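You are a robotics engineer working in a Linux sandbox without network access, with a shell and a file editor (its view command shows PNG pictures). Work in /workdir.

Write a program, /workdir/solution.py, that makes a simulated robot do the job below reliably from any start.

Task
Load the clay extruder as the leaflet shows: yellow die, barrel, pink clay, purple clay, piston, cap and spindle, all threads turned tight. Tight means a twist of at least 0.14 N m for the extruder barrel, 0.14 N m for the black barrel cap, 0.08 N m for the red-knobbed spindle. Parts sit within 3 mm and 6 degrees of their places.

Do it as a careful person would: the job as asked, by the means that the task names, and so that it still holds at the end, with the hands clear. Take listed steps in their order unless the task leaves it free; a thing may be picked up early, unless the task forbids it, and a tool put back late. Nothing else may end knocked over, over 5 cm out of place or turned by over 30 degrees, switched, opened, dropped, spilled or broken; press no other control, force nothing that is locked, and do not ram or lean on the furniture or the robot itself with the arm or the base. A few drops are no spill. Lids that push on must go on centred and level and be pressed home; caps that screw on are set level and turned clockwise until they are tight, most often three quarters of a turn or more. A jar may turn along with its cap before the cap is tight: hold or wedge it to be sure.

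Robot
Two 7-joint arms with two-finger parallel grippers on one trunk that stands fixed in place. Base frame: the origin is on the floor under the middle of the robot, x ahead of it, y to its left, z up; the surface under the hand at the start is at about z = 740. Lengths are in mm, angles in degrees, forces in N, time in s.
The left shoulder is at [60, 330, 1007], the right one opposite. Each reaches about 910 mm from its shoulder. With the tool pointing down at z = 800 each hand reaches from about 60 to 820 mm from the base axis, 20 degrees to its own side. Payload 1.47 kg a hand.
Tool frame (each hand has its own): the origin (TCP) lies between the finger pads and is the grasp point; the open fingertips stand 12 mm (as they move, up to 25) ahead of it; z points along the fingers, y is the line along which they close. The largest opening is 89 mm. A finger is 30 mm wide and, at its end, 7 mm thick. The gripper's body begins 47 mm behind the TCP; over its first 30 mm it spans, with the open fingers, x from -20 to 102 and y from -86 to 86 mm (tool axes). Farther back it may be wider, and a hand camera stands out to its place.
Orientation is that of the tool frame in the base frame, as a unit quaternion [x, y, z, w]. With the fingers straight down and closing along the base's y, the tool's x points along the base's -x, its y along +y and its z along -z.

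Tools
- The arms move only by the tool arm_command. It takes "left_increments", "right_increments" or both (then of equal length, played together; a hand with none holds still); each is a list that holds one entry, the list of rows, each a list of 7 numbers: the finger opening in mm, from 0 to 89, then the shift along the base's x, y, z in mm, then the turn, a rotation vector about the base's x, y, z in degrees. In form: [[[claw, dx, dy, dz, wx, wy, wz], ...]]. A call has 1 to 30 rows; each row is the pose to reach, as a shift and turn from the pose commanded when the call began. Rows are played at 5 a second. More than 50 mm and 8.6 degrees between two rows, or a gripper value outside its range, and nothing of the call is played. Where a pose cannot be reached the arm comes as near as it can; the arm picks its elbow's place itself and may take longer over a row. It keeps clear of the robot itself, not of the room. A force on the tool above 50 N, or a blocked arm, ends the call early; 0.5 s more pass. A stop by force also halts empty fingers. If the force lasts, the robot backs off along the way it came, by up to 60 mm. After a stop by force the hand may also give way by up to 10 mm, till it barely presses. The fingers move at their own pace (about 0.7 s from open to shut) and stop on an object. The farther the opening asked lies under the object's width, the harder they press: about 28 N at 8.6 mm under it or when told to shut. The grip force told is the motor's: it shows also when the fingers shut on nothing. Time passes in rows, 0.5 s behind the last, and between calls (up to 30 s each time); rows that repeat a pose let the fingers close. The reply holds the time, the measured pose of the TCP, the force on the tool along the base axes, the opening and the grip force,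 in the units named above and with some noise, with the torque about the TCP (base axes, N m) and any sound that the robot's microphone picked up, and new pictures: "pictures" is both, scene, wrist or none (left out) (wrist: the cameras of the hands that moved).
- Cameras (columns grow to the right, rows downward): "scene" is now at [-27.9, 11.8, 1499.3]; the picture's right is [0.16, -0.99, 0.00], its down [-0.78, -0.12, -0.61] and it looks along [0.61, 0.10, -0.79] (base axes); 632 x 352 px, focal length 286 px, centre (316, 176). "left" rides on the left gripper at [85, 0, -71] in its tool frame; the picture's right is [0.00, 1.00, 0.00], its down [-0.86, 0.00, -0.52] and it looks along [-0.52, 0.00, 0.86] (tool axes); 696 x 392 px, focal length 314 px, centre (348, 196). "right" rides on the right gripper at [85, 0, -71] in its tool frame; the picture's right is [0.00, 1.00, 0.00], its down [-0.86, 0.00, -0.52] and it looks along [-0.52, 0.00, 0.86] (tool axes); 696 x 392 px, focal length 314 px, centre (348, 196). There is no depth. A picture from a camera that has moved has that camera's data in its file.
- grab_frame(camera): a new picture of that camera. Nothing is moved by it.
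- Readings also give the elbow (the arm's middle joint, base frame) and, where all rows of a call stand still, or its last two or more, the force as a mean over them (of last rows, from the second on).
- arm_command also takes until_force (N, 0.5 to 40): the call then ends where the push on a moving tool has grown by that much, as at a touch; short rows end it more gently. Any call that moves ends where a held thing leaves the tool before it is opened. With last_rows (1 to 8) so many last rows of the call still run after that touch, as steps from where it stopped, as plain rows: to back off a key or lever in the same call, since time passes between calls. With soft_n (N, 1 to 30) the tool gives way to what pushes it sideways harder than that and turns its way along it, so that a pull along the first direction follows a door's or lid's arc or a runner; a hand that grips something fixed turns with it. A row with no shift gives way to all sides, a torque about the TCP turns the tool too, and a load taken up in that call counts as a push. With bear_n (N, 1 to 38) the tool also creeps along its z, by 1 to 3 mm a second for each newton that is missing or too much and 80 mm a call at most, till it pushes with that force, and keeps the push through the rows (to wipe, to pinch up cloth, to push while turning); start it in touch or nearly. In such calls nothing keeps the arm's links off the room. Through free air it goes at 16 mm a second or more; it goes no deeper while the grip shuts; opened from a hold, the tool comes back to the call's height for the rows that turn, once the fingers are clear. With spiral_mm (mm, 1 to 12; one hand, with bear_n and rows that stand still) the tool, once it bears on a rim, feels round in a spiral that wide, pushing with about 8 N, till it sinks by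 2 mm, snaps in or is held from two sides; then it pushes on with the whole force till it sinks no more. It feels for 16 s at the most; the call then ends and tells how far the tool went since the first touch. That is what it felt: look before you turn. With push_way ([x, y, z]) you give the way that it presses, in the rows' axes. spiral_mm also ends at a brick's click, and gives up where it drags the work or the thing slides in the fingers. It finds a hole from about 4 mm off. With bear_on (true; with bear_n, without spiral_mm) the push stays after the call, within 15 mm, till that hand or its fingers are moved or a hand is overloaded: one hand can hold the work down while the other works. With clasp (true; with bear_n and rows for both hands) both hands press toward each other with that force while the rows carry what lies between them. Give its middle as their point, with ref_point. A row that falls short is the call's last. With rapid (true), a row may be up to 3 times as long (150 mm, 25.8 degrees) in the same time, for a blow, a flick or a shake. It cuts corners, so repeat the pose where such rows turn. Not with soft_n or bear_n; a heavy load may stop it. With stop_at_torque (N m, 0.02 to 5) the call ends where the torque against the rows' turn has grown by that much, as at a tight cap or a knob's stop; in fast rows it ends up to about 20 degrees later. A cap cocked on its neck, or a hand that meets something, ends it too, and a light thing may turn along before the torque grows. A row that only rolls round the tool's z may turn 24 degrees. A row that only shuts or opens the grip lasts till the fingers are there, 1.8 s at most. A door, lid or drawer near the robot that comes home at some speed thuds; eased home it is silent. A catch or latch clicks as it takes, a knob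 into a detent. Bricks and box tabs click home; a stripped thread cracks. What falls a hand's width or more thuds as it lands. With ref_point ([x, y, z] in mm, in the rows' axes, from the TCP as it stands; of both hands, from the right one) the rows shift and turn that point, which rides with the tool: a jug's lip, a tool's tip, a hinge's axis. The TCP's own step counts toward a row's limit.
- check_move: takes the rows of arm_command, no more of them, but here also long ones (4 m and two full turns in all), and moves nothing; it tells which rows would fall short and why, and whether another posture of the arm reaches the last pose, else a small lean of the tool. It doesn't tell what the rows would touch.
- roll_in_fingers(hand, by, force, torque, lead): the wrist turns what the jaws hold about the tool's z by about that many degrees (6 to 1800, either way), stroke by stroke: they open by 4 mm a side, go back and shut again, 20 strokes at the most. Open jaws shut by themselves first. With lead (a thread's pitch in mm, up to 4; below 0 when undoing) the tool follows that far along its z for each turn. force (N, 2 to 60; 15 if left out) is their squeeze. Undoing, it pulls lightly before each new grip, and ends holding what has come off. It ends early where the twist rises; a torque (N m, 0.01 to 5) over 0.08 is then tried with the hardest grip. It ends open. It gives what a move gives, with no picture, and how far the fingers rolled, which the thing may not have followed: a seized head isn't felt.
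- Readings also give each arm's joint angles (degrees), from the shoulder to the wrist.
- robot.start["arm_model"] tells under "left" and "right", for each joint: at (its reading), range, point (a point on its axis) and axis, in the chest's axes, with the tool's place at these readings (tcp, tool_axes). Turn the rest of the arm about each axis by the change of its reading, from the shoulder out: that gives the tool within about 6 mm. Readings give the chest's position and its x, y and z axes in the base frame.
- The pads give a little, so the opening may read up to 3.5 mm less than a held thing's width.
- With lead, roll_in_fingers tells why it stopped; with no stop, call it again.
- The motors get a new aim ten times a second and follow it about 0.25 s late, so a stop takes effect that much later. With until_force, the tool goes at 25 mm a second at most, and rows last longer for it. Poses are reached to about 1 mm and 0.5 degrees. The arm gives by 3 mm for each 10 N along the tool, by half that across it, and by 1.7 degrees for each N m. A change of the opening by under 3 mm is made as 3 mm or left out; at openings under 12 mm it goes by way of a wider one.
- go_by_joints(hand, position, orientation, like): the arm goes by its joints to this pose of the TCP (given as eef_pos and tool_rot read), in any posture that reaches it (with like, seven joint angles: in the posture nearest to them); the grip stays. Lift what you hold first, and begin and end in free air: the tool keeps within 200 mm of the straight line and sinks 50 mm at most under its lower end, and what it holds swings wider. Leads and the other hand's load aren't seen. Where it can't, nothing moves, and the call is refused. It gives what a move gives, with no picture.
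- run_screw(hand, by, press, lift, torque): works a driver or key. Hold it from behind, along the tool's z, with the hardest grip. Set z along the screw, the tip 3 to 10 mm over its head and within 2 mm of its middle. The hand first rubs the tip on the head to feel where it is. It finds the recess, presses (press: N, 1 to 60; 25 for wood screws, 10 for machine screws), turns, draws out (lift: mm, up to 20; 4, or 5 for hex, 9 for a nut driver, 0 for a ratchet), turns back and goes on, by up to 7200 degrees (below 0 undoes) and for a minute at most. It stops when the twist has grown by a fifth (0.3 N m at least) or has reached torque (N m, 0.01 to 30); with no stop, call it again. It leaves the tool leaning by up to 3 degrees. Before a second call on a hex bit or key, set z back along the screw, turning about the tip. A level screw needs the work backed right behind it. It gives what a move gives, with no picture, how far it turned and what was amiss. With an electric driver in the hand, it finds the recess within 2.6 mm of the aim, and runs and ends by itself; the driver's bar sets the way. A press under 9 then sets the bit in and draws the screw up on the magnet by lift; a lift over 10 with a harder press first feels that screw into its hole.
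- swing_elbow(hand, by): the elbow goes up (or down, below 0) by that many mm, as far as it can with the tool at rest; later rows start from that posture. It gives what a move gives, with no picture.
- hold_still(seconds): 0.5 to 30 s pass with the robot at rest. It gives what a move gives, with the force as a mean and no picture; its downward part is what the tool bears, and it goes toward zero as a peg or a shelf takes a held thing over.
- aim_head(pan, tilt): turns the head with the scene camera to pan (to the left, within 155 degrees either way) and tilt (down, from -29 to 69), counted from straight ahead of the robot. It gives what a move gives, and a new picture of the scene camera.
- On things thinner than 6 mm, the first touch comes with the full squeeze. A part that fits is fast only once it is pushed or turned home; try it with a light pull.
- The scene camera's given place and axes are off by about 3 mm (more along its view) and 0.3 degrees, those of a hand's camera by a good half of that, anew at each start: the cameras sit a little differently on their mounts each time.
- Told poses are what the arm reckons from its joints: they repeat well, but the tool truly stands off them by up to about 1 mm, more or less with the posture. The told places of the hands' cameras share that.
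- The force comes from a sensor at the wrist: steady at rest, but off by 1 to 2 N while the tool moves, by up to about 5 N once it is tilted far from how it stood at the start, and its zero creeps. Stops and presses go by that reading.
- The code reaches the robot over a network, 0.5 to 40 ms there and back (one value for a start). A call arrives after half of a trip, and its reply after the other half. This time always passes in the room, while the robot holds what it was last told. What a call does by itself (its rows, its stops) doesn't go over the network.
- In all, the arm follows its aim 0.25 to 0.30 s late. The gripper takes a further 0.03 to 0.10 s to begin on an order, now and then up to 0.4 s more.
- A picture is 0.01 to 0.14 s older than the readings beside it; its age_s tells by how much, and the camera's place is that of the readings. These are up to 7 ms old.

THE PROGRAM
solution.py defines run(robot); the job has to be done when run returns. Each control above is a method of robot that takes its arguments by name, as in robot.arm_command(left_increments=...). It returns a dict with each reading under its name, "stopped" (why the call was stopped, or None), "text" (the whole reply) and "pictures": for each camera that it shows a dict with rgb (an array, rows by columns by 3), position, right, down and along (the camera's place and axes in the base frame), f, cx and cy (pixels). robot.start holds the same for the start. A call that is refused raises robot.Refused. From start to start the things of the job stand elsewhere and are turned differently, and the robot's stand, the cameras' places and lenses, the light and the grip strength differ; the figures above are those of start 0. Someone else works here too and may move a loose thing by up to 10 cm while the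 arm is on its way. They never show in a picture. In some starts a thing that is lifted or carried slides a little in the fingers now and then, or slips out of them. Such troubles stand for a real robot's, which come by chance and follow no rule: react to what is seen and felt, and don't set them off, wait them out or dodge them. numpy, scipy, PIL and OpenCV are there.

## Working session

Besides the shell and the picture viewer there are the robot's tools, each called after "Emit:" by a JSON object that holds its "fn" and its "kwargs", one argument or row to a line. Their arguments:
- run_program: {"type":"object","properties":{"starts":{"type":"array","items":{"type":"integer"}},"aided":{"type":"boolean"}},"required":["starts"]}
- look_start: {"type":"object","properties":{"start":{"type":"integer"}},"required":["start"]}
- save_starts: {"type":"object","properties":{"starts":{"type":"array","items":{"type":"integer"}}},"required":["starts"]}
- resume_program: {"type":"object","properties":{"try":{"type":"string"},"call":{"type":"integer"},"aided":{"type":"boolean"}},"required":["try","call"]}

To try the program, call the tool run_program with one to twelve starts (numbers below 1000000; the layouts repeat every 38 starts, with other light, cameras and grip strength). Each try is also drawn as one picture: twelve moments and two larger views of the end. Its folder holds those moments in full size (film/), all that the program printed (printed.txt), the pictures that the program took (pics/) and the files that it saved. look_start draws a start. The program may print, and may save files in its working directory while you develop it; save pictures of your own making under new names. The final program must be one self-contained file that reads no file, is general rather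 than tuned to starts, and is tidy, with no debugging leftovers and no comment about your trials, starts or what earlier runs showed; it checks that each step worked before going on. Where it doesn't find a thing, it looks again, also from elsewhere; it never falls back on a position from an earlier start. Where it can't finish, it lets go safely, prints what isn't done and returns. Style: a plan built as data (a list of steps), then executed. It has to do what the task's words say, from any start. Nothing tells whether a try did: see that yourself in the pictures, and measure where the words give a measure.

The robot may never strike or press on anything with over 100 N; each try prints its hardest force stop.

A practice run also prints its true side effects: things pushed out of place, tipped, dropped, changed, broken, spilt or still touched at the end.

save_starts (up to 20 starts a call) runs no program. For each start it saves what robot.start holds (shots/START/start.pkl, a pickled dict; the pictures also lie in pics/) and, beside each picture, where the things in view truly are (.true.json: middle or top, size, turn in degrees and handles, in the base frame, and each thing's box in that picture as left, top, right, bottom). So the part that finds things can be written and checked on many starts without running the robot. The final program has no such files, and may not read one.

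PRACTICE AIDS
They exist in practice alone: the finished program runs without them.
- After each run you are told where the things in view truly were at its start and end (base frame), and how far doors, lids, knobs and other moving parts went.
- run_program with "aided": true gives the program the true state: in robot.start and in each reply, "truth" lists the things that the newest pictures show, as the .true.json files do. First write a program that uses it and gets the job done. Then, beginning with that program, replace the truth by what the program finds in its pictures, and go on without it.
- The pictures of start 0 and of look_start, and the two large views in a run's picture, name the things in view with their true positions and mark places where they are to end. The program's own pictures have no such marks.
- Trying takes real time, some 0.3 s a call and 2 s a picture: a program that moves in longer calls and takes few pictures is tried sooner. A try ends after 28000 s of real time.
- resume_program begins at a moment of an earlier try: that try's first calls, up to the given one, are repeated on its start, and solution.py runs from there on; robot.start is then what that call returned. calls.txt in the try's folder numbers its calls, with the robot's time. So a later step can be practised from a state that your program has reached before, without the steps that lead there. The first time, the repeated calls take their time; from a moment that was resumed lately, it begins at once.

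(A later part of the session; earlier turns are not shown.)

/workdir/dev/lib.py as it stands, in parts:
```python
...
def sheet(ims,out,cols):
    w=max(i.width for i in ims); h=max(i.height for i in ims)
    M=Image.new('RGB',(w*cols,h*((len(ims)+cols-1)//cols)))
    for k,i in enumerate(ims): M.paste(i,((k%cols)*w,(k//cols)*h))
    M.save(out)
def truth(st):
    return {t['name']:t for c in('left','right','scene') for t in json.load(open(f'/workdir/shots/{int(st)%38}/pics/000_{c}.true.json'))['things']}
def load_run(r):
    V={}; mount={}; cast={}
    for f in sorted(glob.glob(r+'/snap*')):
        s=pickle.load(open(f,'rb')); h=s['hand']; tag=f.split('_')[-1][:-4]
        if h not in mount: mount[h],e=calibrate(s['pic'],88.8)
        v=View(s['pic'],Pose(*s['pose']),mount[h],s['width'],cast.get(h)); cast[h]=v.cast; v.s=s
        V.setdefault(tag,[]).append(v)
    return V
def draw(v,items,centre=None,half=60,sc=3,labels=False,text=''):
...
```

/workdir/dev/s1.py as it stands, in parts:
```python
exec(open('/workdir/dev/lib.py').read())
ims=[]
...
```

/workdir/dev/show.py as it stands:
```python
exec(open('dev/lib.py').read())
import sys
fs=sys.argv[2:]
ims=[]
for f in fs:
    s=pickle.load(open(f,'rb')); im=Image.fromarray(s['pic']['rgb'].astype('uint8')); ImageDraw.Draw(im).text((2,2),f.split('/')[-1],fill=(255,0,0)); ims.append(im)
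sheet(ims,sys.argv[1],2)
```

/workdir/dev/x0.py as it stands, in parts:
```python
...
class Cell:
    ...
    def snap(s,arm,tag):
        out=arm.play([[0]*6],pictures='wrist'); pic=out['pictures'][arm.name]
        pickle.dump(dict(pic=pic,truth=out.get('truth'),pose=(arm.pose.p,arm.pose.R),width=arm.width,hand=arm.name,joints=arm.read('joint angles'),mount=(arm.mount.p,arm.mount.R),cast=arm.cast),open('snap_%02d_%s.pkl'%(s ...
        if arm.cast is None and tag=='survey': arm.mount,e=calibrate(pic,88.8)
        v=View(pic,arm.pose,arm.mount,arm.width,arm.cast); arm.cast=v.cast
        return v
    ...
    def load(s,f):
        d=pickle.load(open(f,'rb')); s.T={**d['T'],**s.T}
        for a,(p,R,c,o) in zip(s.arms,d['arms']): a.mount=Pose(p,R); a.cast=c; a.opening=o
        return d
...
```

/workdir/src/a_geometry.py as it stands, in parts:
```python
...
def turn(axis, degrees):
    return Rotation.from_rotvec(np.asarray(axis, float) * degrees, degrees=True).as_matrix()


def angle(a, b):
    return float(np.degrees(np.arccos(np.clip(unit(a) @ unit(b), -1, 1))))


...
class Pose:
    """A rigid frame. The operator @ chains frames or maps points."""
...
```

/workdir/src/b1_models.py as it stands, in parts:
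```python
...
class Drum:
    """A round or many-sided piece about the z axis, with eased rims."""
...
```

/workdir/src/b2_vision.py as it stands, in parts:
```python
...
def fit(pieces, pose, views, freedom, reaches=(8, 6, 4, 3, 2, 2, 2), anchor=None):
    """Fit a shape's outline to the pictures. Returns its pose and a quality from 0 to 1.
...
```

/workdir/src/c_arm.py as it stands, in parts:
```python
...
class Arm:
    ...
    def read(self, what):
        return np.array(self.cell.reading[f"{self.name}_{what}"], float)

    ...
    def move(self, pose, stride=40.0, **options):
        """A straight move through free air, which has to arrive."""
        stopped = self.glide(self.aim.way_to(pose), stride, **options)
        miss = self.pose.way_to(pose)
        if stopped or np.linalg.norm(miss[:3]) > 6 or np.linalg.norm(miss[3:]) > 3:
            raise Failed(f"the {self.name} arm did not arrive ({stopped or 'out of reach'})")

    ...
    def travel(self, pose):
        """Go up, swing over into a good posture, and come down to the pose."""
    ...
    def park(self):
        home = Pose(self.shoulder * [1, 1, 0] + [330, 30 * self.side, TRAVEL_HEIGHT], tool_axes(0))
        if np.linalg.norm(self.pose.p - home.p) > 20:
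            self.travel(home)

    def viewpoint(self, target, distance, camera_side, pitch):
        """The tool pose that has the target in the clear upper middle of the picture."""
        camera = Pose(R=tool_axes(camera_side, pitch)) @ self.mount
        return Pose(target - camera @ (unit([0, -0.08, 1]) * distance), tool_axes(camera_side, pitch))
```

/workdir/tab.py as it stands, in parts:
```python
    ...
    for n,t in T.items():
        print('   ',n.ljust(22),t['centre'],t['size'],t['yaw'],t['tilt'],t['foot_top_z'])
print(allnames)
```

View /workdir/v/s2.png

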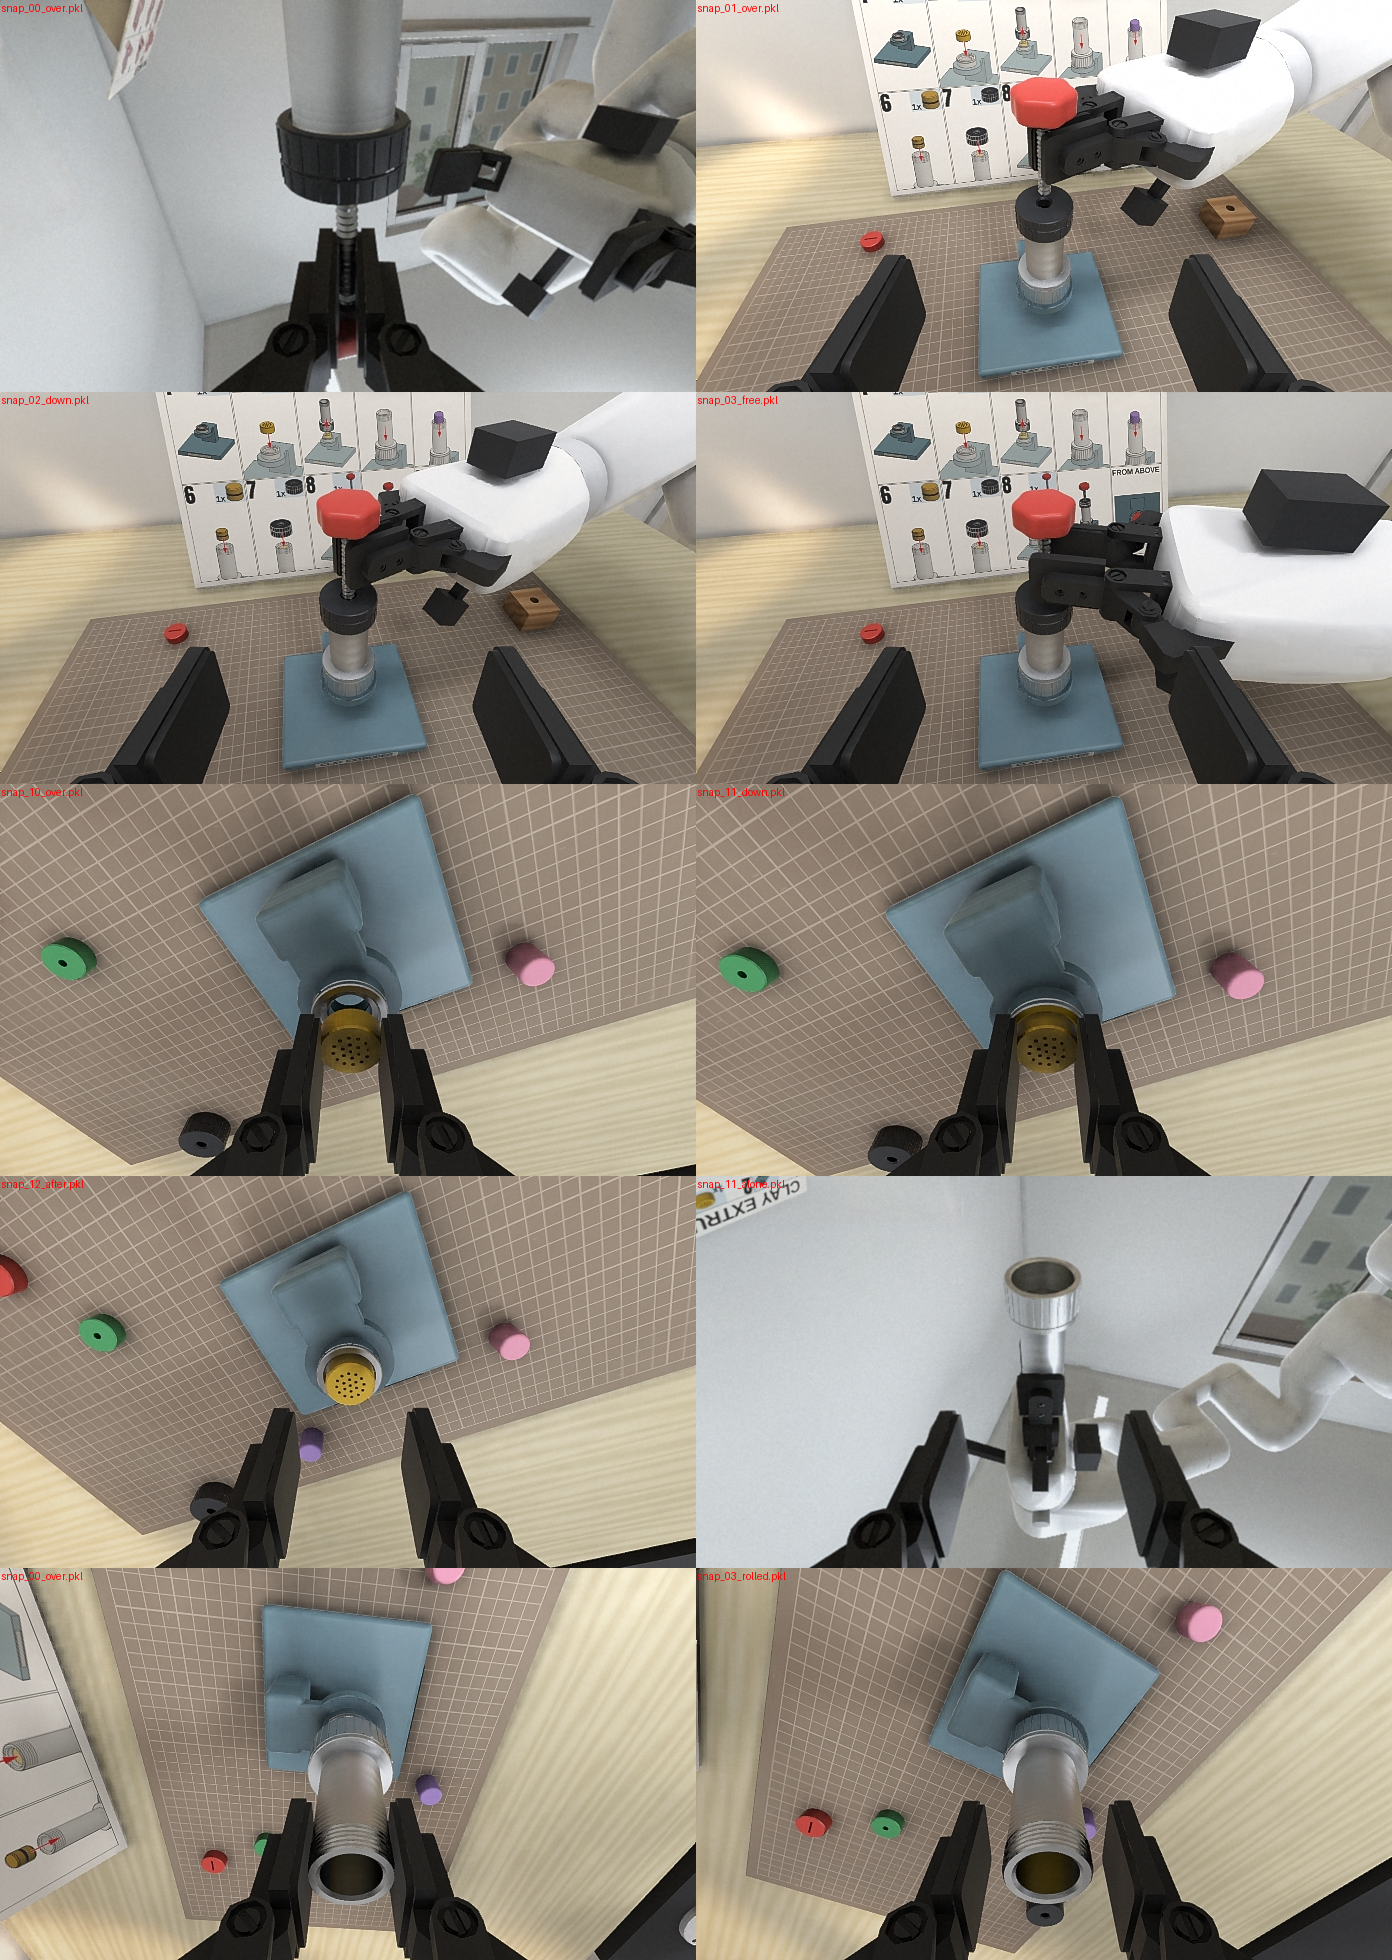

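```bash
cd /workdir && cat > dev/e16.py <<'E'
def run(robot):
    c=Cell(robot)
    for a in c.arms: a.park()
    for a in c.arms:
        for x,y in ((640,150),(500,210)):
            v=a.viewpoint(np.array([x,y*a.side,745]),400,0,31)
            a.travel(v) if x>600 else a.move(v)
            c.snap(a,'survey')
        a.park()
E
./mk dev/x0.py dev/e16.py
```

```text
590 solution.py
```

Emit:
{"fn": "run_program", "kwargs": {
  "starts": [38,39,40,41,42,43,44,45,46,47,48,49],
  "aided": true
}}

```text
start 38: the program ran to its end; ended at 24 s after 14 calls; force stops 0; side effects: none; picture: runs/027_start38/film.png
truly, at the start (base frame, mm): yellow hair die middle [697.0, 182.0, 754.0], turned 118.0 degrees; pink clay slug middle [479.0, 169.0, 760.0], turned -135.0 degrees; purple clay slug middle [418.0, 139.0, 751.0], turned -155.0 degrees; brass piston middle [487.0, -95.0, 757.0], turned 167.0 degrees; extruder barrel middle [755.0, 133.0, 765.0], turned 45.0 degrees; black barrel cap middle [471.0, 106.0, 758.0], turned 99.0 degrees; red-knobbed spindle middle [742.0, -124.0, 755.0], turned 160.0 degrees; extruder stand middle [581.0, 100.0, 783.0], turned -90.0 degrees; brown work board middle [595.0, 100.0, 759.0], turned -90.0 degrees
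truly, at the end (base frame, mm): yellow hair die middle [697.0, 182.0, 754.0], turned 118.0 degrees; pink clay slug middle [479.0, 169.0, 760.0], turned -135.0 degrees; purple clay slug middle [418.0, 139.0, 751.0], turned -155.0 degrees; brass piston middle [487.0, -95.0, 757.0], turned 167.0 degrees; extruder barrel middle [755.0, 133.0, 765.0], turned 45.0 degrees; black barrel cap middle [471.0, 106.0, 758.0], turned 99.0 degrees; red-knobbed spindle middle [742.0, -124.0, 755.0], turned 160.0 degrees; green rope die middle [640.0, 255.0, 754.0], turned -90.0 degrees; red ribbon die middle [695.0, 285.0, 754.0], turned -90.0 degrees; extruder stand middle [581.0, 100.0, 783.0], turned -90.0 degrees; brown work board middle [595.0, 100.0, 759.0], turned -90.0 degrees

start 39: the program ran to its end; ended at 23 s after 15 calls; force stops 0; side effects: none; picture: runs/027_start39/film.png
truly, at the start (base frame, mm): yellow hair die middle [736.0, 251.0, 754.0], turned 10.0 degrees; pink clay slug middle [528.0, 335.0, 760.0], turned 30.0 degrees; purple clay slug middle [457.0, 79.0, 760.0], turned 6.0 degrees; brass piston middle [460.0, 130.0, 757.0], turned -75.0 degrees; extruder barrel middle [700.0, 157.0, 768.0], turned -57.0 degrees; black barrel cap middle [504.0, 387.0, 758.0], turned 4.0 degrees; red-knobbed spindle middle [708.0, -154.0, 760.0], turned 15.0 degrees; extruder stand middle [581.0, 100.0, 783.0], turned -90.0 degrees; brown work board middle [595.0, 100.0, 759.0], turned -90.0 degrees; green rope die middle [640.0, 255.0, 754.0], turned -90.0 degrees
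truly, at the end (base frame, mm): pink clay slug middle [528.0, 335.0, 760.0], turned 30.0 degrees; purple clay slug middle [457.0, 79.0, 760.0], turned 6.0 degrees; brass piston middle [460.0, 130.0, 757.0], turned -75.0 degrees; extruder barrel middle [700.0, 157.0, 768.0], turned -57.0 degrees; black barrel cap middle [504.0, 387.0, 758.0], turned 4.0 degrees; red-knobbed spindle middle [708.0, -154.0, 760.0], turned 15.0 degrees; green rope die middle [640.0, 255.0, 754.0], turned -90.0 degrees; red ribbon die middle [695.0, 285.0, 754.0], turned -90.0 degrees; extruder stand middle [581.0, 100.0, 783.0], turned -90.0 degrees; brown work board middle [595.0, 100.0, 759.0], turned -90.0 degrees

start 40: the program ran to its end; ended at 22 s after 14 calls; force stops 0; side effects: none; picture: runs/027_start40/film.png
truly, at the start (base frame, mm): yellow hair die middle [689.0, 210.0, 754.0], turned -117.0 degrees; pink clay slug middle [588.0, 389.0, 760.0], turned 57.0 degrees; purple clay slug middle [471.0, 7.0, 751.0], turned 68.0 degrees; brass piston middle [592.0, -66.0, 757.0], turned -130.0 degrees; extruder barrel middle [775.0, -5.0, 768.0], turned 100.0 degrees; black barrel cap middle [518.0, 329.0, 758.0], turned 131.0 degrees; red-knobbed spindle middle [659.0, -200.0, 755.0], turned 77.0 degrees; extruder stand middle [631.0, 100.0, 783.0], turned -90.0 degrees; brown work board middle [645.0, 100.0, 759.0], turned -90.0 degrees; green rope die middle [690.0, 255.0, 754.0], turned -90.0 degrees
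truly, at the end (base frame, mm): yellow hair die middle [689.0, 210.0, 754.0], turned -117.0 degrees; pink clay slug middle [588.0, 389.0, 760.0], turned 57.0 degrees; purple clay slug middle [471.0, 7.0, 751.0], turned 68.0 degrees; brass piston middle [592.0, -66.0, 757.0], turned -130.0 degrees; extruder barrel middle [775.0, -5.0, 768.0], turned 100.0 degrees; black barrel cap middle [518.0, 329.0, 758.0], turned 131.0 degrees; red-knobbed spindle middle [659.0, -200.0, 755.0], turned 77.0 degrees; green rope die middle [690.0, 255.0, 754.0], turned -90.0 degrees; extruder stand middle [631.0, 100.0, 783.0], turned -90.0 degrees

start 41: the program ran to its end; ended at 26 s after 14 calls; force stops 0; side effects: none; picture: runs/027_start41/film.png
truly, at the start (base frame, mm): yellow hair die middle [658.0, 209.0, 754.0], turned -21.0 degrees; pink clay slug middle [466.0, 19.0, 760.0], turned -4.0 degrees; purple clay slug middle [459.0, 120.0, 760.0], turned -61.0 degrees; brass piston middle [449.0, -79.0, 757.0], turned 128.0 degrees; extruder barrel middle [697.0, 9.0, 768.0], turned 11.0 degrees; black barrel cap middle [534.0, 383.0, 758.0], turned 124.0 degrees; red-knobbed spindle middle [712.0, -170.0, 760.0], turned -87.0 degrees; extruder stand middle [581.0, 100.0, 783.0], turned -90.0 degrees; green rope die middle [640.0, 255.0, 754.0], turned -90.0 degrees; brown work board middle [595.0, 100.0, 759.0], turned -90.0 degrees
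truly, at the end (base frame, mm): yellow hair die middle [658.0, 209.0, 754.0], turned -21.0 degrees; pink clay slug middle [466.0, 19.0, 760.0], turned -4.0 degrees; purple clay slug middle [459.0, 120.0, 760.0], turned -61.0 degrees; brass piston middle [449.0, -79.0, 757.0], turned 128.0 degrees; extruder barrel middle [697.0, 9.0, 768.0], turned 11.0 degrees; black barrel cap middle [534.0, 383.0, 758.0], turned 124.0 degrees; red-knobbed spindle middle [712.0, -170.0, 760.0], turned -87.0 degrees; green rope die middle [640.0, 255.0, 754.0], turned -90.0 degrees; red ribbon die middle [695.0, 285.0, 754.0], turned -90.0 degrees; extruder stand middle [581.0, 100.0, 783.0], turned -90.0 degrees; brown work board middle [595.0, 100.0, 759.0], turned -90.0 degrees

start 42: the program ran to its end; ended at 24 s after 15 calls; force stops 0; side effects: none; picture: runs/027_start42/film.png
truly, at the start (base frame, mm): yellow hair die middle [593.0, 227.0, 754.0], turned 39.0 degrees; pink clay slug middle [473.0, 94.0, 760.0], turned 75.0 degrees; purple clay slug middle [530.0, -154.0, 760.0], turned 60.0 degrees; brass piston middle [423.0, 207.0, 750.0], turned 88.0 degrees; extruder barrel middle [722.0, 151.0, 768.0], turned 58.0 degrees; black barrel cap middle [462.0, 152.0, 758.0], turned -117.0 degrees; red-knobbed spindle middle [640.0, -209.0, 756.0], turned -59.0 degrees; extruder stand middle [581.0, 100.0, 783.0], turned -90.0 degrees; green rope die middle [640.0, 255.0, 754.0], turned -90.0 degrees; brown work board middle [595.0, 100.0, 759.0], turned -90.0 degrees; red ribbon die middle [695.0, 285.0, 754.0], turned -90.0 degrees
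truly, at the end (base frame, mm): yellow hair die middle [593.0, 227.0, 754.0], turned 39.0 degrees; pink clay slug middle [473.0, 94.0, 760.0], turned 75.0 degrees; purple clay slug middle [530.0, -154.0, 760.0], turned 60.0 degrees; brass piston middle [423.0, 207.0, 750.0], turned 88.0 degrees; extruder barrel middle [722.0, 151.0, 768.0], turned 58.0 degrees; black barrel cap middle [462.0, 152.0, 758.0], turned -117.0 degrees; red-knobbed spindle middle [640.0, -209.0, 756.0], turned -59.0 degrees; green rope die middle [640.0, 255.0, 754.0], turned -90.0 degrees; red ribbon die middle [695.0, 285.0, 754.0], turned -90.0 degrees; extruder stand middle [581.0, 100.0, 783.0], turned -90.0 degrees; brown work board middle [595.0, 100.0, 759.0], turned -90.0 degrees

start 43: the program ran to its end; ended at 25 s after 14 calls; force stops 0; side effects: none; picture: runs/027_start43/film.png
truly, at the start (base frame, mm): yellow hair die middle [751.0, 111.0, 751.0], turned 44.0 degrees; pink clay slug middle [479.0, -189.0, 760.0], turned 126.0 degrees; purple clay slug middle [450.0, -132.0, 760.0], turned 29.0 degrees; brass piston middle [458.0, -42.0, 757.0], turned 4.0 degrees; extruder barrel middle [727.0, -279.0, 768.0], turned -37.0 degrees; black barrel cap middle [469.0, 10.0, 758.0], turned 21.0 degrees; red-knobbed spindle middle [580.0, -294.0, 760.0], turned 62.0 degrees; green rope die middle [640.0, 105.0, 754.0], turned -90.0 degrees; extruder stand middle [581.0, -50.0, 783.0], turned -90.0 degrees; brown work board middle [595.0, -50.0, 759.0], turned -90.0 degrees; red ribbon die middle [695.0, 135.0, 754.0], turned -90.0 degrees
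truly, at the end (base frame, mm): pink clay slug middle [479.0, -189.0, 760.0], turned 126.0 degrees; purple clay slug middle [450.0, -132.0, 760.0], turned 29.0 degrees; brass piston middle [458.0, -42.0, 757.0], turned 4.0 degrees; extruder barrel middle [727.0, -279.0, 768.0], turned -37.0 degrees; black barrel cap middle [469.0, 10.0, 758.0], turned 21.0 degrees; red-knobbed spindle middle [580.0, -294.0, 760.0], turned 62.0 degrees; clay doughnut middle [540.0, 530.0, 749.0], turned 90.0 degrees; charm tin middle [550.0, 620.0, 750.0], turned -100.0 degrees

start 44: the program ran to its end; ended at 24 s after 15 calls; force stops 0; side effects: none; picture: runs/027_start44/film.png
truly, at the start (base frame, mm): yellow hair die middle [726.0, 112.0, 754.0], turned -174.0 degrees; pink clay slug middle [499.0, -78.0, 760.0], turned -83.0 degrees; purple clay slug middle [488.0, 93.0, 760.0], turned -124.0 degrees; brass piston middle [429.0, -112.0, 750.0], turned -90.0 degrees; extruder barrel middle [720.0, -147.0, 768.0], turned 93.0 degrees; black barrel cap middle [446.0, 144.0, 758.0], turned -57.0 degrees; red-knobbed spindle middle [653.0, -294.0, 751.0], turned 10.0 degrees; extruder stand middle [581.0, 50.0, 783.0], turned -90.0 degrees; green rope die middle [640.0, 205.0, 754.0], turned -90.0 degrees; brown work board middle [595.0, 50.0, 759.0], turned -90.0 degrees; red ribbon die middle [695.0, 235.0, 754.0], turned -90.0 degrees
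truly, at the end (base frame, mm): yellow hair die middle [726.0, 112.0, 754.0], turned -174.0 degrees; pink clay slug middle [499.0, -78.0, 760.0], turned -83.0 degrees; purple clay slug middle [488.0, 93.0, 760.0], turned -124.0 degrees; brass piston middle [429.0, -112.0, 750.0], turned -90.0 degrees; extruder barrel middle [720.0, -147.0, 768.0], turned 93.0 degrees; black barrel cap middle [446.0, 144.0, 758.0], turned -57.0 degrees; red-knobbed spindle middle [653.0, -294.0, 751.0], turned 10.0 degrees; green rope die middle [640.0, 205.0, 754.0], turned -90.0 degrees; clay doughnut middle [540.0, 630.0, 749.0], turned 90.0 degrees; red ribbon die middle [695.0, 235.0, 754.0], turned -90.0 degrees

start 45: the program ran to its end; ended at 24 s after 15 calls; force stops 0; side effects: none; picture: runs/027_start45/film.png
truly, at the start (base frame, mm): yellow hair die middle [720.0, 30.0, 754.0], turned -8.0 degrees; pink clay slug middle [501.0, -188.0, 760.0], turned -116.0 degrees; purple clay slug middle [503.0, -95.0, 760.0], turned -94.0 degrees; brass piston middle [455.0, -209.0, 757.0], turned 60.0 degrees; extruder barrel middle [694.0, -138.0, 768.0], turned 2.0 degrees; black barrel cap middle [429.0, -136.0, 754.0], turned -178.0 degrees; red-knobbed spindle middle [604.0, -344.0, 760.0], turned -72.0 degrees; green rope die middle [640.0, 55.0, 754.0], turned -90.0 degrees; extruder stand middle [581.0, -100.0, 783.0], turned -90.0 degrees; red ribbon die middle [695.0, 85.0, 754.0], turned -90.0 degrees; brown work board middle [595.0, -100.0, 759.0], turned -90.0 degrees
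truly, at the end (base frame, mm): yellow hair die middle [720.0, 30.0, 754.0], turned -8.0 degrees; pink clay slug middle [501.0, -188.0, 760.0], turned -116.0 degrees; purple clay slug middle [503.0, -95.0, 760.0], turned -94.0 degrees; brass piston middle [455.0, -209.0, 757.0], turned 60.0 degrees; extruder barrel middle [694.0, -138.0, 768.0], turned 2.0 degrees; black barrel cap middle [429.0, -136.0, 754.0], turned -178.0 degrees; red-knobbed spindle middle [604.0, -344.0, 760.0], turned -72.0 degrees; clay doughnut middle [540.0, 480.0, 749.0], turned 90.0 degrees; charm tin middle [550.0, 570.0, 750.0], turned -100.0 degrees; extruder stand middle [581.0, -100.0, 783.0], turned -90.0 degrees; brown work board middle [595.0, -100.0, 759.0], turned -90.0 degrees

start 46: the program ran to its end; ended at 24 s after 14 calls; force stops 0; side effects: none; picture: runs/027_start46/film.png
truly, at the start (base frame, mm): yellow hair die middle [734.0, 175.0, 754.0], turned -18.0 degrees; pink clay slug middle [471.0, 18.0, 760.0], turned 150.0 degrees; purple clay slug middle [480.0, -107.0, 760.0], turned 88.0 degrees; brass piston middle [494.0, -191.0, 757.0], turned -38.0 degrees; extruder barrel middle [686.0, -92.0, 768.0], turned 60.0 degrees; black barrel cap middle [466.0, 140.0, 758.0], turned 154.0 degrees; red-knobbed spindle middle [577.0, -244.0, 757.0], turned -67.0 degrees; extruder stand middle [581.0, 50.0, 783.0], turned -90.0 degrees; green rope die middle [640.0, 205.0, 754.0], turned -90.0 degrees; brown work board middle [595.0, 50.0, 759.0], turned -90.0 degrees; red ribbon die middle [695.0, 235.0, 754.0], turned -90.0 degrees
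truly, at the end (base frame, mm): pink clay slug middle [471.0, 18.0, 760.0], turned 150.0 degrees; purple clay slug middle [480.0, -107.0, 760.0], turned 88.0 degrees; brass piston middle [494.0, -191.0, 757.0], turned -38.0 degrees; extruder barrel middle [686.0, -92.0, 768.0], turned 60.0 degrees; black barrel cap middle [466.0, 140.0, 758.0], turned 154.0 degrees; red-knobbed spindle middle [577.0, -244.0, 757.0], turned -67.0 degrees; green rope die middle [640.0, 205.0, 754.0], turned -90.0 degrees; clay doughnut middle [540.0, 630.0, 749.0], turned 90.0 degrees; red ribbon die middle [695.0, 235.0, 754.0], turned -90.0 degrees

start 47: the program ran to its end; ended at 24 s after 16 calls; force stops 0; side effects: none; picture: runs/027_start47/film.png
truly, at the start (base frame, mm): yellow hair die middle [750.0, 131.0, 752.0], turned -87.0 degrees; pink clay slug middle [462.0, 35.0, 760.0], turned 83.0 degrees; purple clay slug middle [420.0, -129.0, 751.0], turned 51.0 degrees; brass piston middle [424.0, -174.0, 748.0], turned 165.0 degrees; extruder barrel middle [711.0, -94.0, 768.0], turned -92.0 degrees; black barrel cap middle [454.0, 88.0, 758.0], turned 40.0 degrees; red-knobbed spindle middle [609.0, -379.0, 751.0], turned -49.0 degrees; extruder stand middle [581.0, -50.0, 783.0], turned -90.0 degrees; green rope die middle [640.0, 105.0, 754.0], turned -90.0 degrees; brown work board middle [595.0, -50.0, 759.0], turned -90.0 degrees; red ribbon die middle [695.0, 135.0, 754.0], turned -90.0 degrees
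truly, at the end (base frame, mm): pink clay slug middle [462.0, 35.0, 760.0], turned 83.0 degrees; purple clay slug middle [420.0, -129.0, 751.0], turned 51.0 degrees; brass piston middle [424.0, -174.0, 748.0], turned 165.0 degrees; extruder barrel middle [711.0, -94.0, 768.0], turned -92.0 degrees; black barrel cap middle [454.0, 88.0, 758.0], turned 40.0 degrees; red-knobbed spindle middle [609.0, -379.0, 751.0], turned -49.0 degrees; clay doughnut middle [540.0, 530.0, 749.0], turned 90.0 degrees; charm tin middle [550.0, 620.0, 750.0], turned -100.0 degrees

start 48: the program ran to its end; ended at 22 s after 14 calls; force stops 0; side effects: none; picture: runs/027_start48/film.png
truly, at the start (base frame, mm): yellow hair die middle [744.0, 144.0, 754.0], turned -158.0 degrees; pink clay slug middle [463.0, -150.0, 760.0], turned -137.0 degrees; purple clay slug middle [456.0, 41.0, 760.0], turned -38.0 degrees; brass piston middle [502.0, 161.0, 757.0], turned -143.0 degrees; extruder barrel middle [616.0, -140.0, 768.0], turned 36.0 degrees; black barrel cap middle [430.0, 201.0, 754.0], turned 82.0 degrees; red-knobbed spindle middle [610.0, -206.0, 760.0], turned -60.0 degrees; extruder stand middle [581.0, 50.0, 783.0], turned -90.0 degrees; brown work board middle [595.0, 50.0, 759.0], turned -90.0 degrees; green rope die middle [640.0, 205.0, 754.0], turned -90.0 degrees; red ribbon die middle [695.0, 235.0, 754.0], turned -90.0 degrees
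truly, at the end (base frame, mm): pink clay slug middle [463.0, -150.0, 760.0], turned -137.0 degrees; purple clay slug middle [456.0, 41.0, 760.0], turned -38.0 degrees; brass piston middle [502.0, 161.0, 757.0], turned -143.0 degrees; extruder barrel middle [616.0, -140.0, 768.0], turned 36.0 degrees; black barrel cap middle [430.0, 201.0, 754.0], turned 82.0 degrees; red-knobbed spindle middle [610.0, -206.0, 760.0], turned -60.0 degrees; green rope die middle [640.0, 205.0, 754.0], turned -90.0 degrees; clay doughnut middle [540.0, 630.0, 749.0], turned 90.0 degrees; red ribbon die middle [695.0, 235.0, 754.0], turned -90.0 degrees

start 49: the program ran to its end; ended at 24 s after 15 calls; force stops 0; side effects: none; picture: runs/027_start49/film.png
truly, at the start (base frame, mm): yellow hair die middle [743.0, 69.0, 754.0], turned -85.0 degrees; pink clay slug middle [452.0, -88.0, 760.0], turned 29.0 degrees; purple clay slug middle [450.0, -179.0, 760.0], turned -154.0 degrees; brass piston middle [491.0, -58.0, 757.0], turned -94.0 degrees; extruder barrel middle [699.0, -257.0, 768.0], turned 142.0 degrees; black barrel cap middle [472.0, 20.0, 758.0], turned 6.0 degrees; red-knobbed spindle middle [612.0, -331.0, 760.0], turned 171.0 degrees; green rope die middle [640.0, 105.0, 754.0], turned -90.0 degrees; extruder stand middle [581.0, -50.0, 783.0], turned -90.0 degrees; red ribbon die middle [695.0, 135.0, 754.0], turned -90.0 degrees; brown work board middle [595.0, -50.0, 759.0], turned -90.0 degrees; extruder leaflet middle [884.0, -32.0, 873.0], turned -89.0 degrees
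truly, at the end (base frame, mm): yellow hair die middle [743.0, 69.0, 754.0], turned -85.0 degrees; pink clay slug middle [452.0, -88.0, 760.0], turned 29.0 degrees; purple clay slug middle [450.0, -179.0, 760.0], turned -154.0 degrees; brass piston middle [491.0, -58.0, 757.0], turned -94.0 degrees; extruder barrel middle [699.0, -257.0, 768.0], turned 142.0 degrees; black barrel cap middle [472.0, 20.0, 758.0], turned 6.0 degrees; red-knobbed spindle middle [612.0, -331.0, 760.0], turned 171.0 degrees; clay doughnut middle [540.0, 530.0, 749.0], turned 90.0 degrees; charm tin middle [550.0, 620.0, 750.0], turned -100.0 degrees
```

```bash
cd /workdir
cat > dev/s2.py <<'E'
exec(open('/workdir/dev/lib.py').read())
seen={}
for f in glob.glob('runs/*/snap*.pkl'):
    st=int(f.split('/')[1].split('start')[1])
    s=pickle.load(open(f,'rb'))
    for t in s['truth'] or []:
        if 'extruder leaflet' in t['name'] and st not in seen:
            b=truth(st)['brown work board']['centre']; seen[st]=1
            print(st,np.subtract(t['centre'],b),t['size'],t['yaw'],t['tilt'],t['foot_top_z'])
names={}
for st in range(38):
    T=truth(st); b=T['brown work board']['centre']
    for n,t in T.items(): names.setdefault(n,[]).append(np.subtract(t['centre'],b))
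for n,v in names.items(): print(n,len(v),np.min(v,0),np.max(v,0))
E
python dev/s2.py; python dev/show.py v/s2.png runs/027_start43/snap*.pkl runs/027_start47/snap*.pkl
```

```text
37 [291. -26. 114.] [420.0, 193.0, 265.0] -89.0 0 [740.0, 1005.0]
43 [291.  66. 114.] [420.0, 193.0, 265.0] -89.0 0 [740.0, 1005.0]
42 [282.  13. 114.] [420.0, 193.0, 265.0] -92.0 0 [740.0, 1005.0]
3 [290. -18. 114.] [420.0, 193.0, 265.0] -89.0 0 [740.0, 1005.0]
36 [295.  21. 114.] [420.0, 193.0, 265.0] -89.0 0 [740.0, 1005.0]
25 [290.   0. 114.] [420.0, 193.0, 265.0] -90.0 0 [740.0, 1005.0]
48 [286.   4. 114.] [420.0, 193.0, 265.0] -88.0 0 [740.0, 1005.0]
19 [296. -12. 114.] [420.0, 193.0, 265.0] -90.0 0 [740.0, 1005.0]
49 [289.  18. 114.] [420.0, 193.0, 265.0] -89.0 0 [740.0, 1005.0]
9 [291.  -8. 114.] [420.0, 193.0, 265.0] -88.0 0 [740.0, 1005.0]
5 [291.  66. 114.] [420.0, 193.0, 265.0] -89.0 0 [740.0, 1005.0]
17 [293. -27. 114.] [420.0, 193.0, 265.0] -89.0 0 [740.0, 1005.0]
40 [287. -20. 114.] [420.0, 193.0, 265.0] -90.0 0 [740.0, 1005.0]
45 [283.  12. 114.] [420.0, 193.0, 265.0] -94.0 0 [740.0, 1005.0]
33 [275.  88. 114.] [420.0, 193.0, 265.0] -88.0 0 [740.0, 1005.0]
38 [290.   0. 114.] [420.0, 193.0, 265.0] -90.0 0 [740.0, 1005.0]
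35 [280.  61. 114.] [420.0, 193.0, 265.0] -85.0 0 [740.0, 1005.0]
39 [288.  37. 114.] [420.0, 193.0, 265.0] -89.0 0 [740.0, 1005.0]
46 [291.  45. 114.] [420.0, 193.0, 265.0] -88.0 0 [740.0, 1005.0]
44 [289. -52. 114.] [420.0, 193.0, 265.0] -92.0 0 [740.0, 1005.0]
4 [282.  13. 114.] [420.0, 193.0, 265.0] -92.0 0 [740.0, 1005.0]
47 [291.  -8. 114.] [420.0, 193.0, 265.0] -88.0 0 [740.0, 1005.0]
20 [282.  -4. 114.] [420.0, 193.0, 265.0] -90.0 0 [740.0, 1005.0]
0 [290.   0. 114.] [420.0, 193.0, 265.0] -90.0 0 [740.0, 1005.0]
24 [291.   5. 114.] [420.0, 193.0, 265.0] -88.0 0 [740.0, 1005.0]
41 [290. -18. 114.] [420.0, 193.0, 265.0] -89.0 0 [740.0, 1005.0]
11 [289.  18. 114.] [420.0, 193.0, 265.0] -89.0 0 [740.0, 1005.0]
yellow hair die 38 [ -20. -107.   -8.] [156. 216.  -5.]
pink clay slug 38 [-184. -200.  -10.] [-57. 296.   1.]
purple clay slug 38 [-179. -294.  -10.] [-65.  88.   1.]
brass piston 38 [-178. -298.  -11.] [-41. 184.  -2.]
extruder barrel 38 [ -21. -229.    0.] [182. 131.   9.]
black barrel cap 38 [-166. -128.   -5.] [-42. 291.  -1.]
red-knobbed spindle 38 [ -36. -365.   -8.] [ 150. -224.    1.]
extruder stand 38 [-14.   0.  24.] [-14.   0.  24.]
green rope die 31 [ 45. 155.  -5.] [ 45. 155.  -5.]
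brown work board 38 [0. 0. 0.] [0. 0. 0.]
red ribbon die 25 [100. 185.  -5.] [100. 185.  -5.]
clay doughnut 2 [-55. 580. -10.] [-55. 580. -10.]
charm tin 1 [-45. 670.  -9.] [-45. 670.  -9.]
```

View /workdir/v/s2.png

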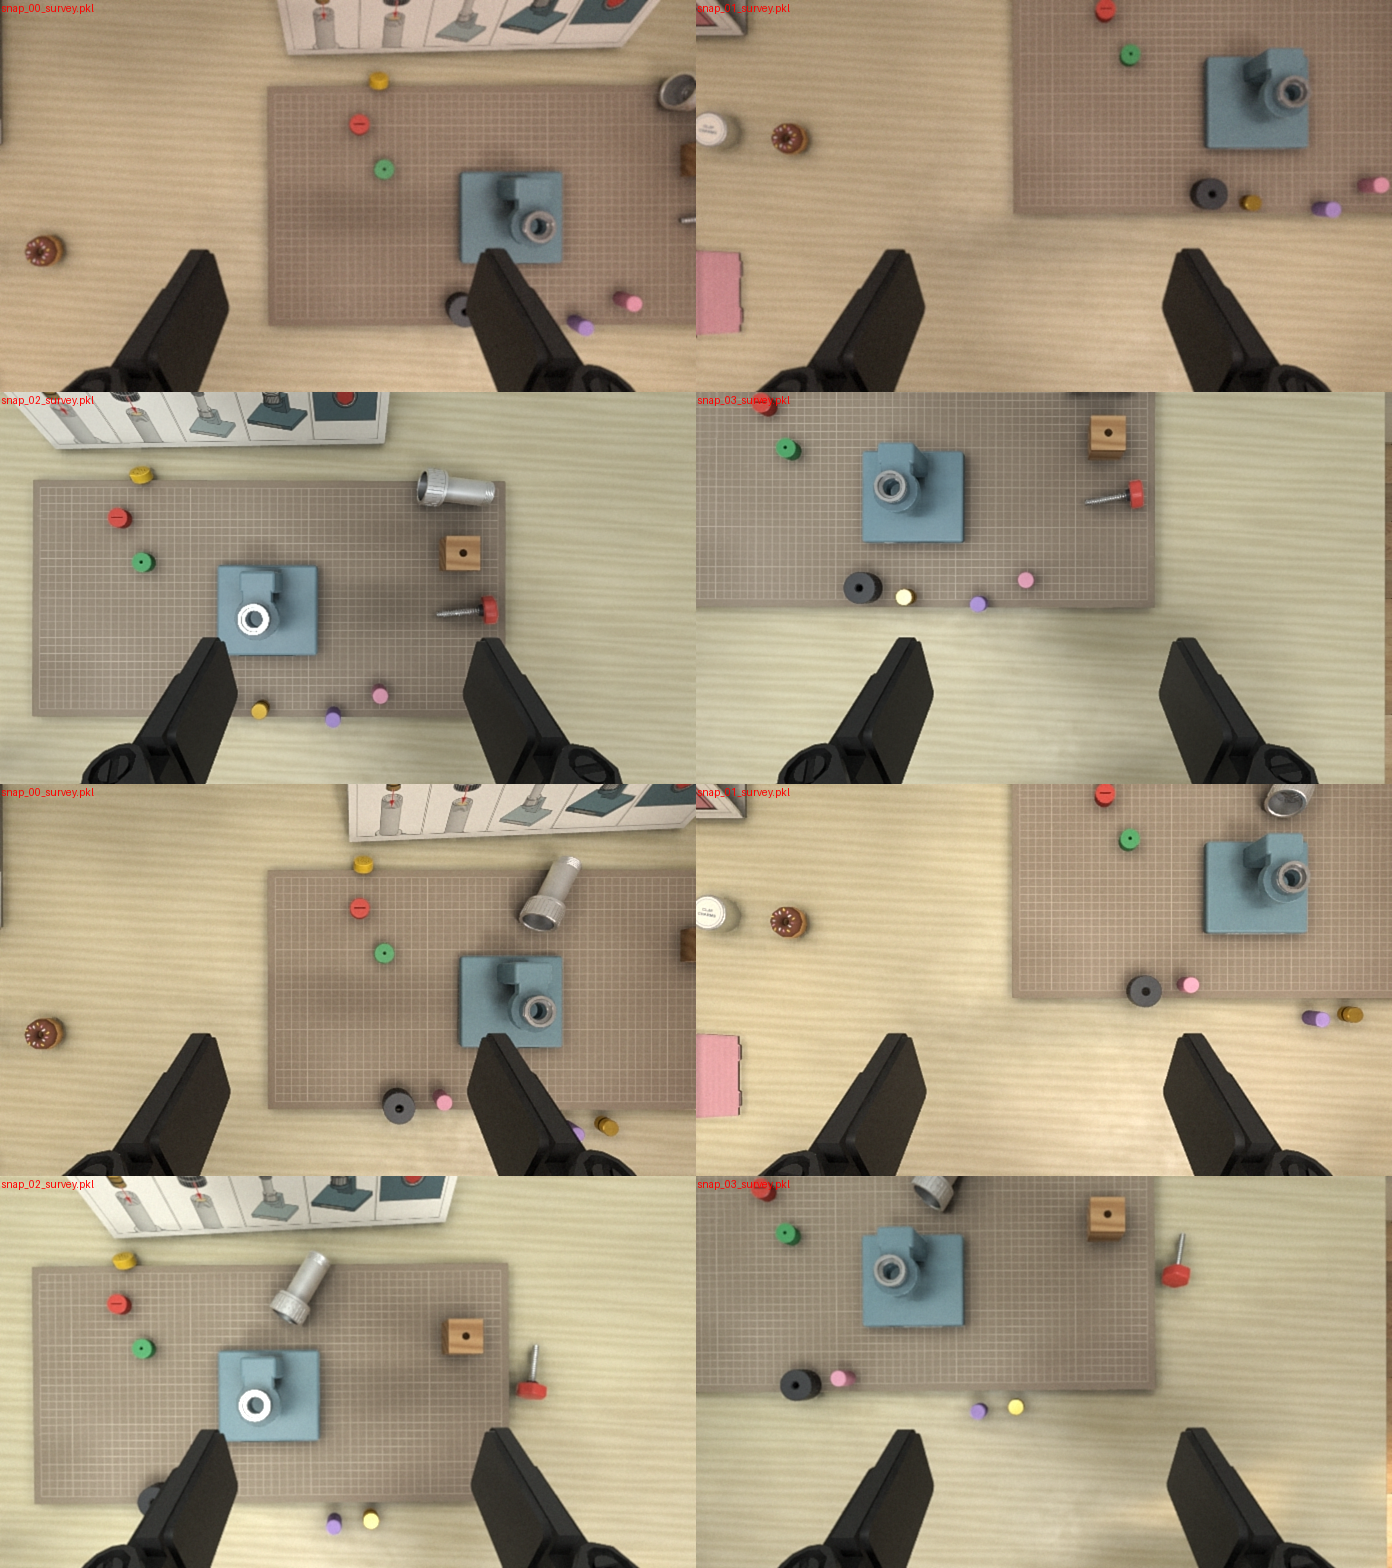

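```bash
cd /workdir && cat > dev/s3.py <<'E'
exec(open('/workdir/dev/lib.py').read())
from scipy.optimize import minimize
# knob model
def knob(r,d,lo,hi,e):
    k=Drum(('red',),r,lo,hi)
    a=np.linspace(0,2*np.pi,36,endpoint=False); rr=r-d*(1-np.cos(6*a))/2
    k.corners=np.vstack([np.c_[(rr-ee)*np.cos(a),(rr-ee)*np.sin(a),np.full(36,z)] for ee,z in ((e,lo),(0.3*e,lo+.3*e),(0,lo+e),(0,hi-e),(.3*e,hi-.3*e),(e,hi))])
    return k
data=[]
for r in sorted(glob.glob('runs/007_*'))[:8]:
    V=load_run(r); vs=V['spindle']; t=[t for t in vs[0].s['truth'] if 'spindle' in t['name']][0]
    P=[knob(17,2,20,34,2),Drum(('steel',),3.7,-34,20)]
    best=max((fit(P,Pose(t['centre'],turn(Z,h)@turn(Y,t['tilt'])@turn(Z,k)),vs,[5,5,5,20,20,20],(8,5,3)) for h in range(0,360,30) for k in (0,30)),key=lambda x:x[1])
    data.append((vs,best[0])); print(r,best[1],best[0].p-t['centre'],angle(best[0].z,Z),t['tilt'])
def q(x):
    P=[knob(*x[:5]),Drum(('steel',),x[5],x[6],x[2])]
    return np.mean([fit(P,p,vs,[5,5,5,20,20,20],(3,2,2))[1] for vs,p in data])
x=np.array([17,2,20,34,2,3.7,-34.]); b=q(x)
for it in range(3):
  for i in (0,1,2,4,5,6):
    for s in (1,-1):
        while True:
            y=x.copy(); y[i]+=s*0.5/(it+1); v=q(y)
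            if v>b: x,b=y,v
            else: break
  print(x,b)
P=[knob(*x[:5]),Drum(('steel',),x[5],x[6],x[2])]
sheet([draw(v,[(P,fit(P,p,vs,[5,5,5,20,20,20])[0])],half=70,sc=2.5) for vs,p in data[:4] for v in vs],'v/s2.png',4)
E
time python dev/s3.py
```

```text
runs/007_start0 0.4379260631339597 [-2.06  0.01  1.27] 88.19653542989052 86
runs/007_start11 0.6886005895210119 [-0.76 -0.31  1.3 ] 75.58791415918292 76
runs/007_start17 0.7277124889606347 [-0.31 -0.67  0.36] 67.44063640936973 67
runs/007_start20 0.6220543806809219 [-0.43  0.71  0.85] 75.81717011734509 77
runs/007_start24 0.5876698411425348 [ 0.37 -0.78  0.01] 75.84793373976231 77
runs/007_start25 0.579328587028638 [-0.23 -0.52 -0.77] 76.68656392484665 76
runs/007_start33 0.5474067102213305 [ 0.16  1.53 -1.02] 77.13770768300658 77
runs/007_start36 0.6242023573459147 [-0.9  -0.13  0.2 ] 76.72097630856435 77
[ 17.    2.5  20.5  34.    2.    2.7 -33. ] 0.7461835011429893
[ 17.     2.25  20.25  34.     2.     2.7  -33.  ] 0.754625631081588
[ 17.     2.25  20.25  34.     2.     2.7  -33.  ] 0.754625631081588
real	0m36.492s
user	0m33.864s
sys	0m0.633s
```

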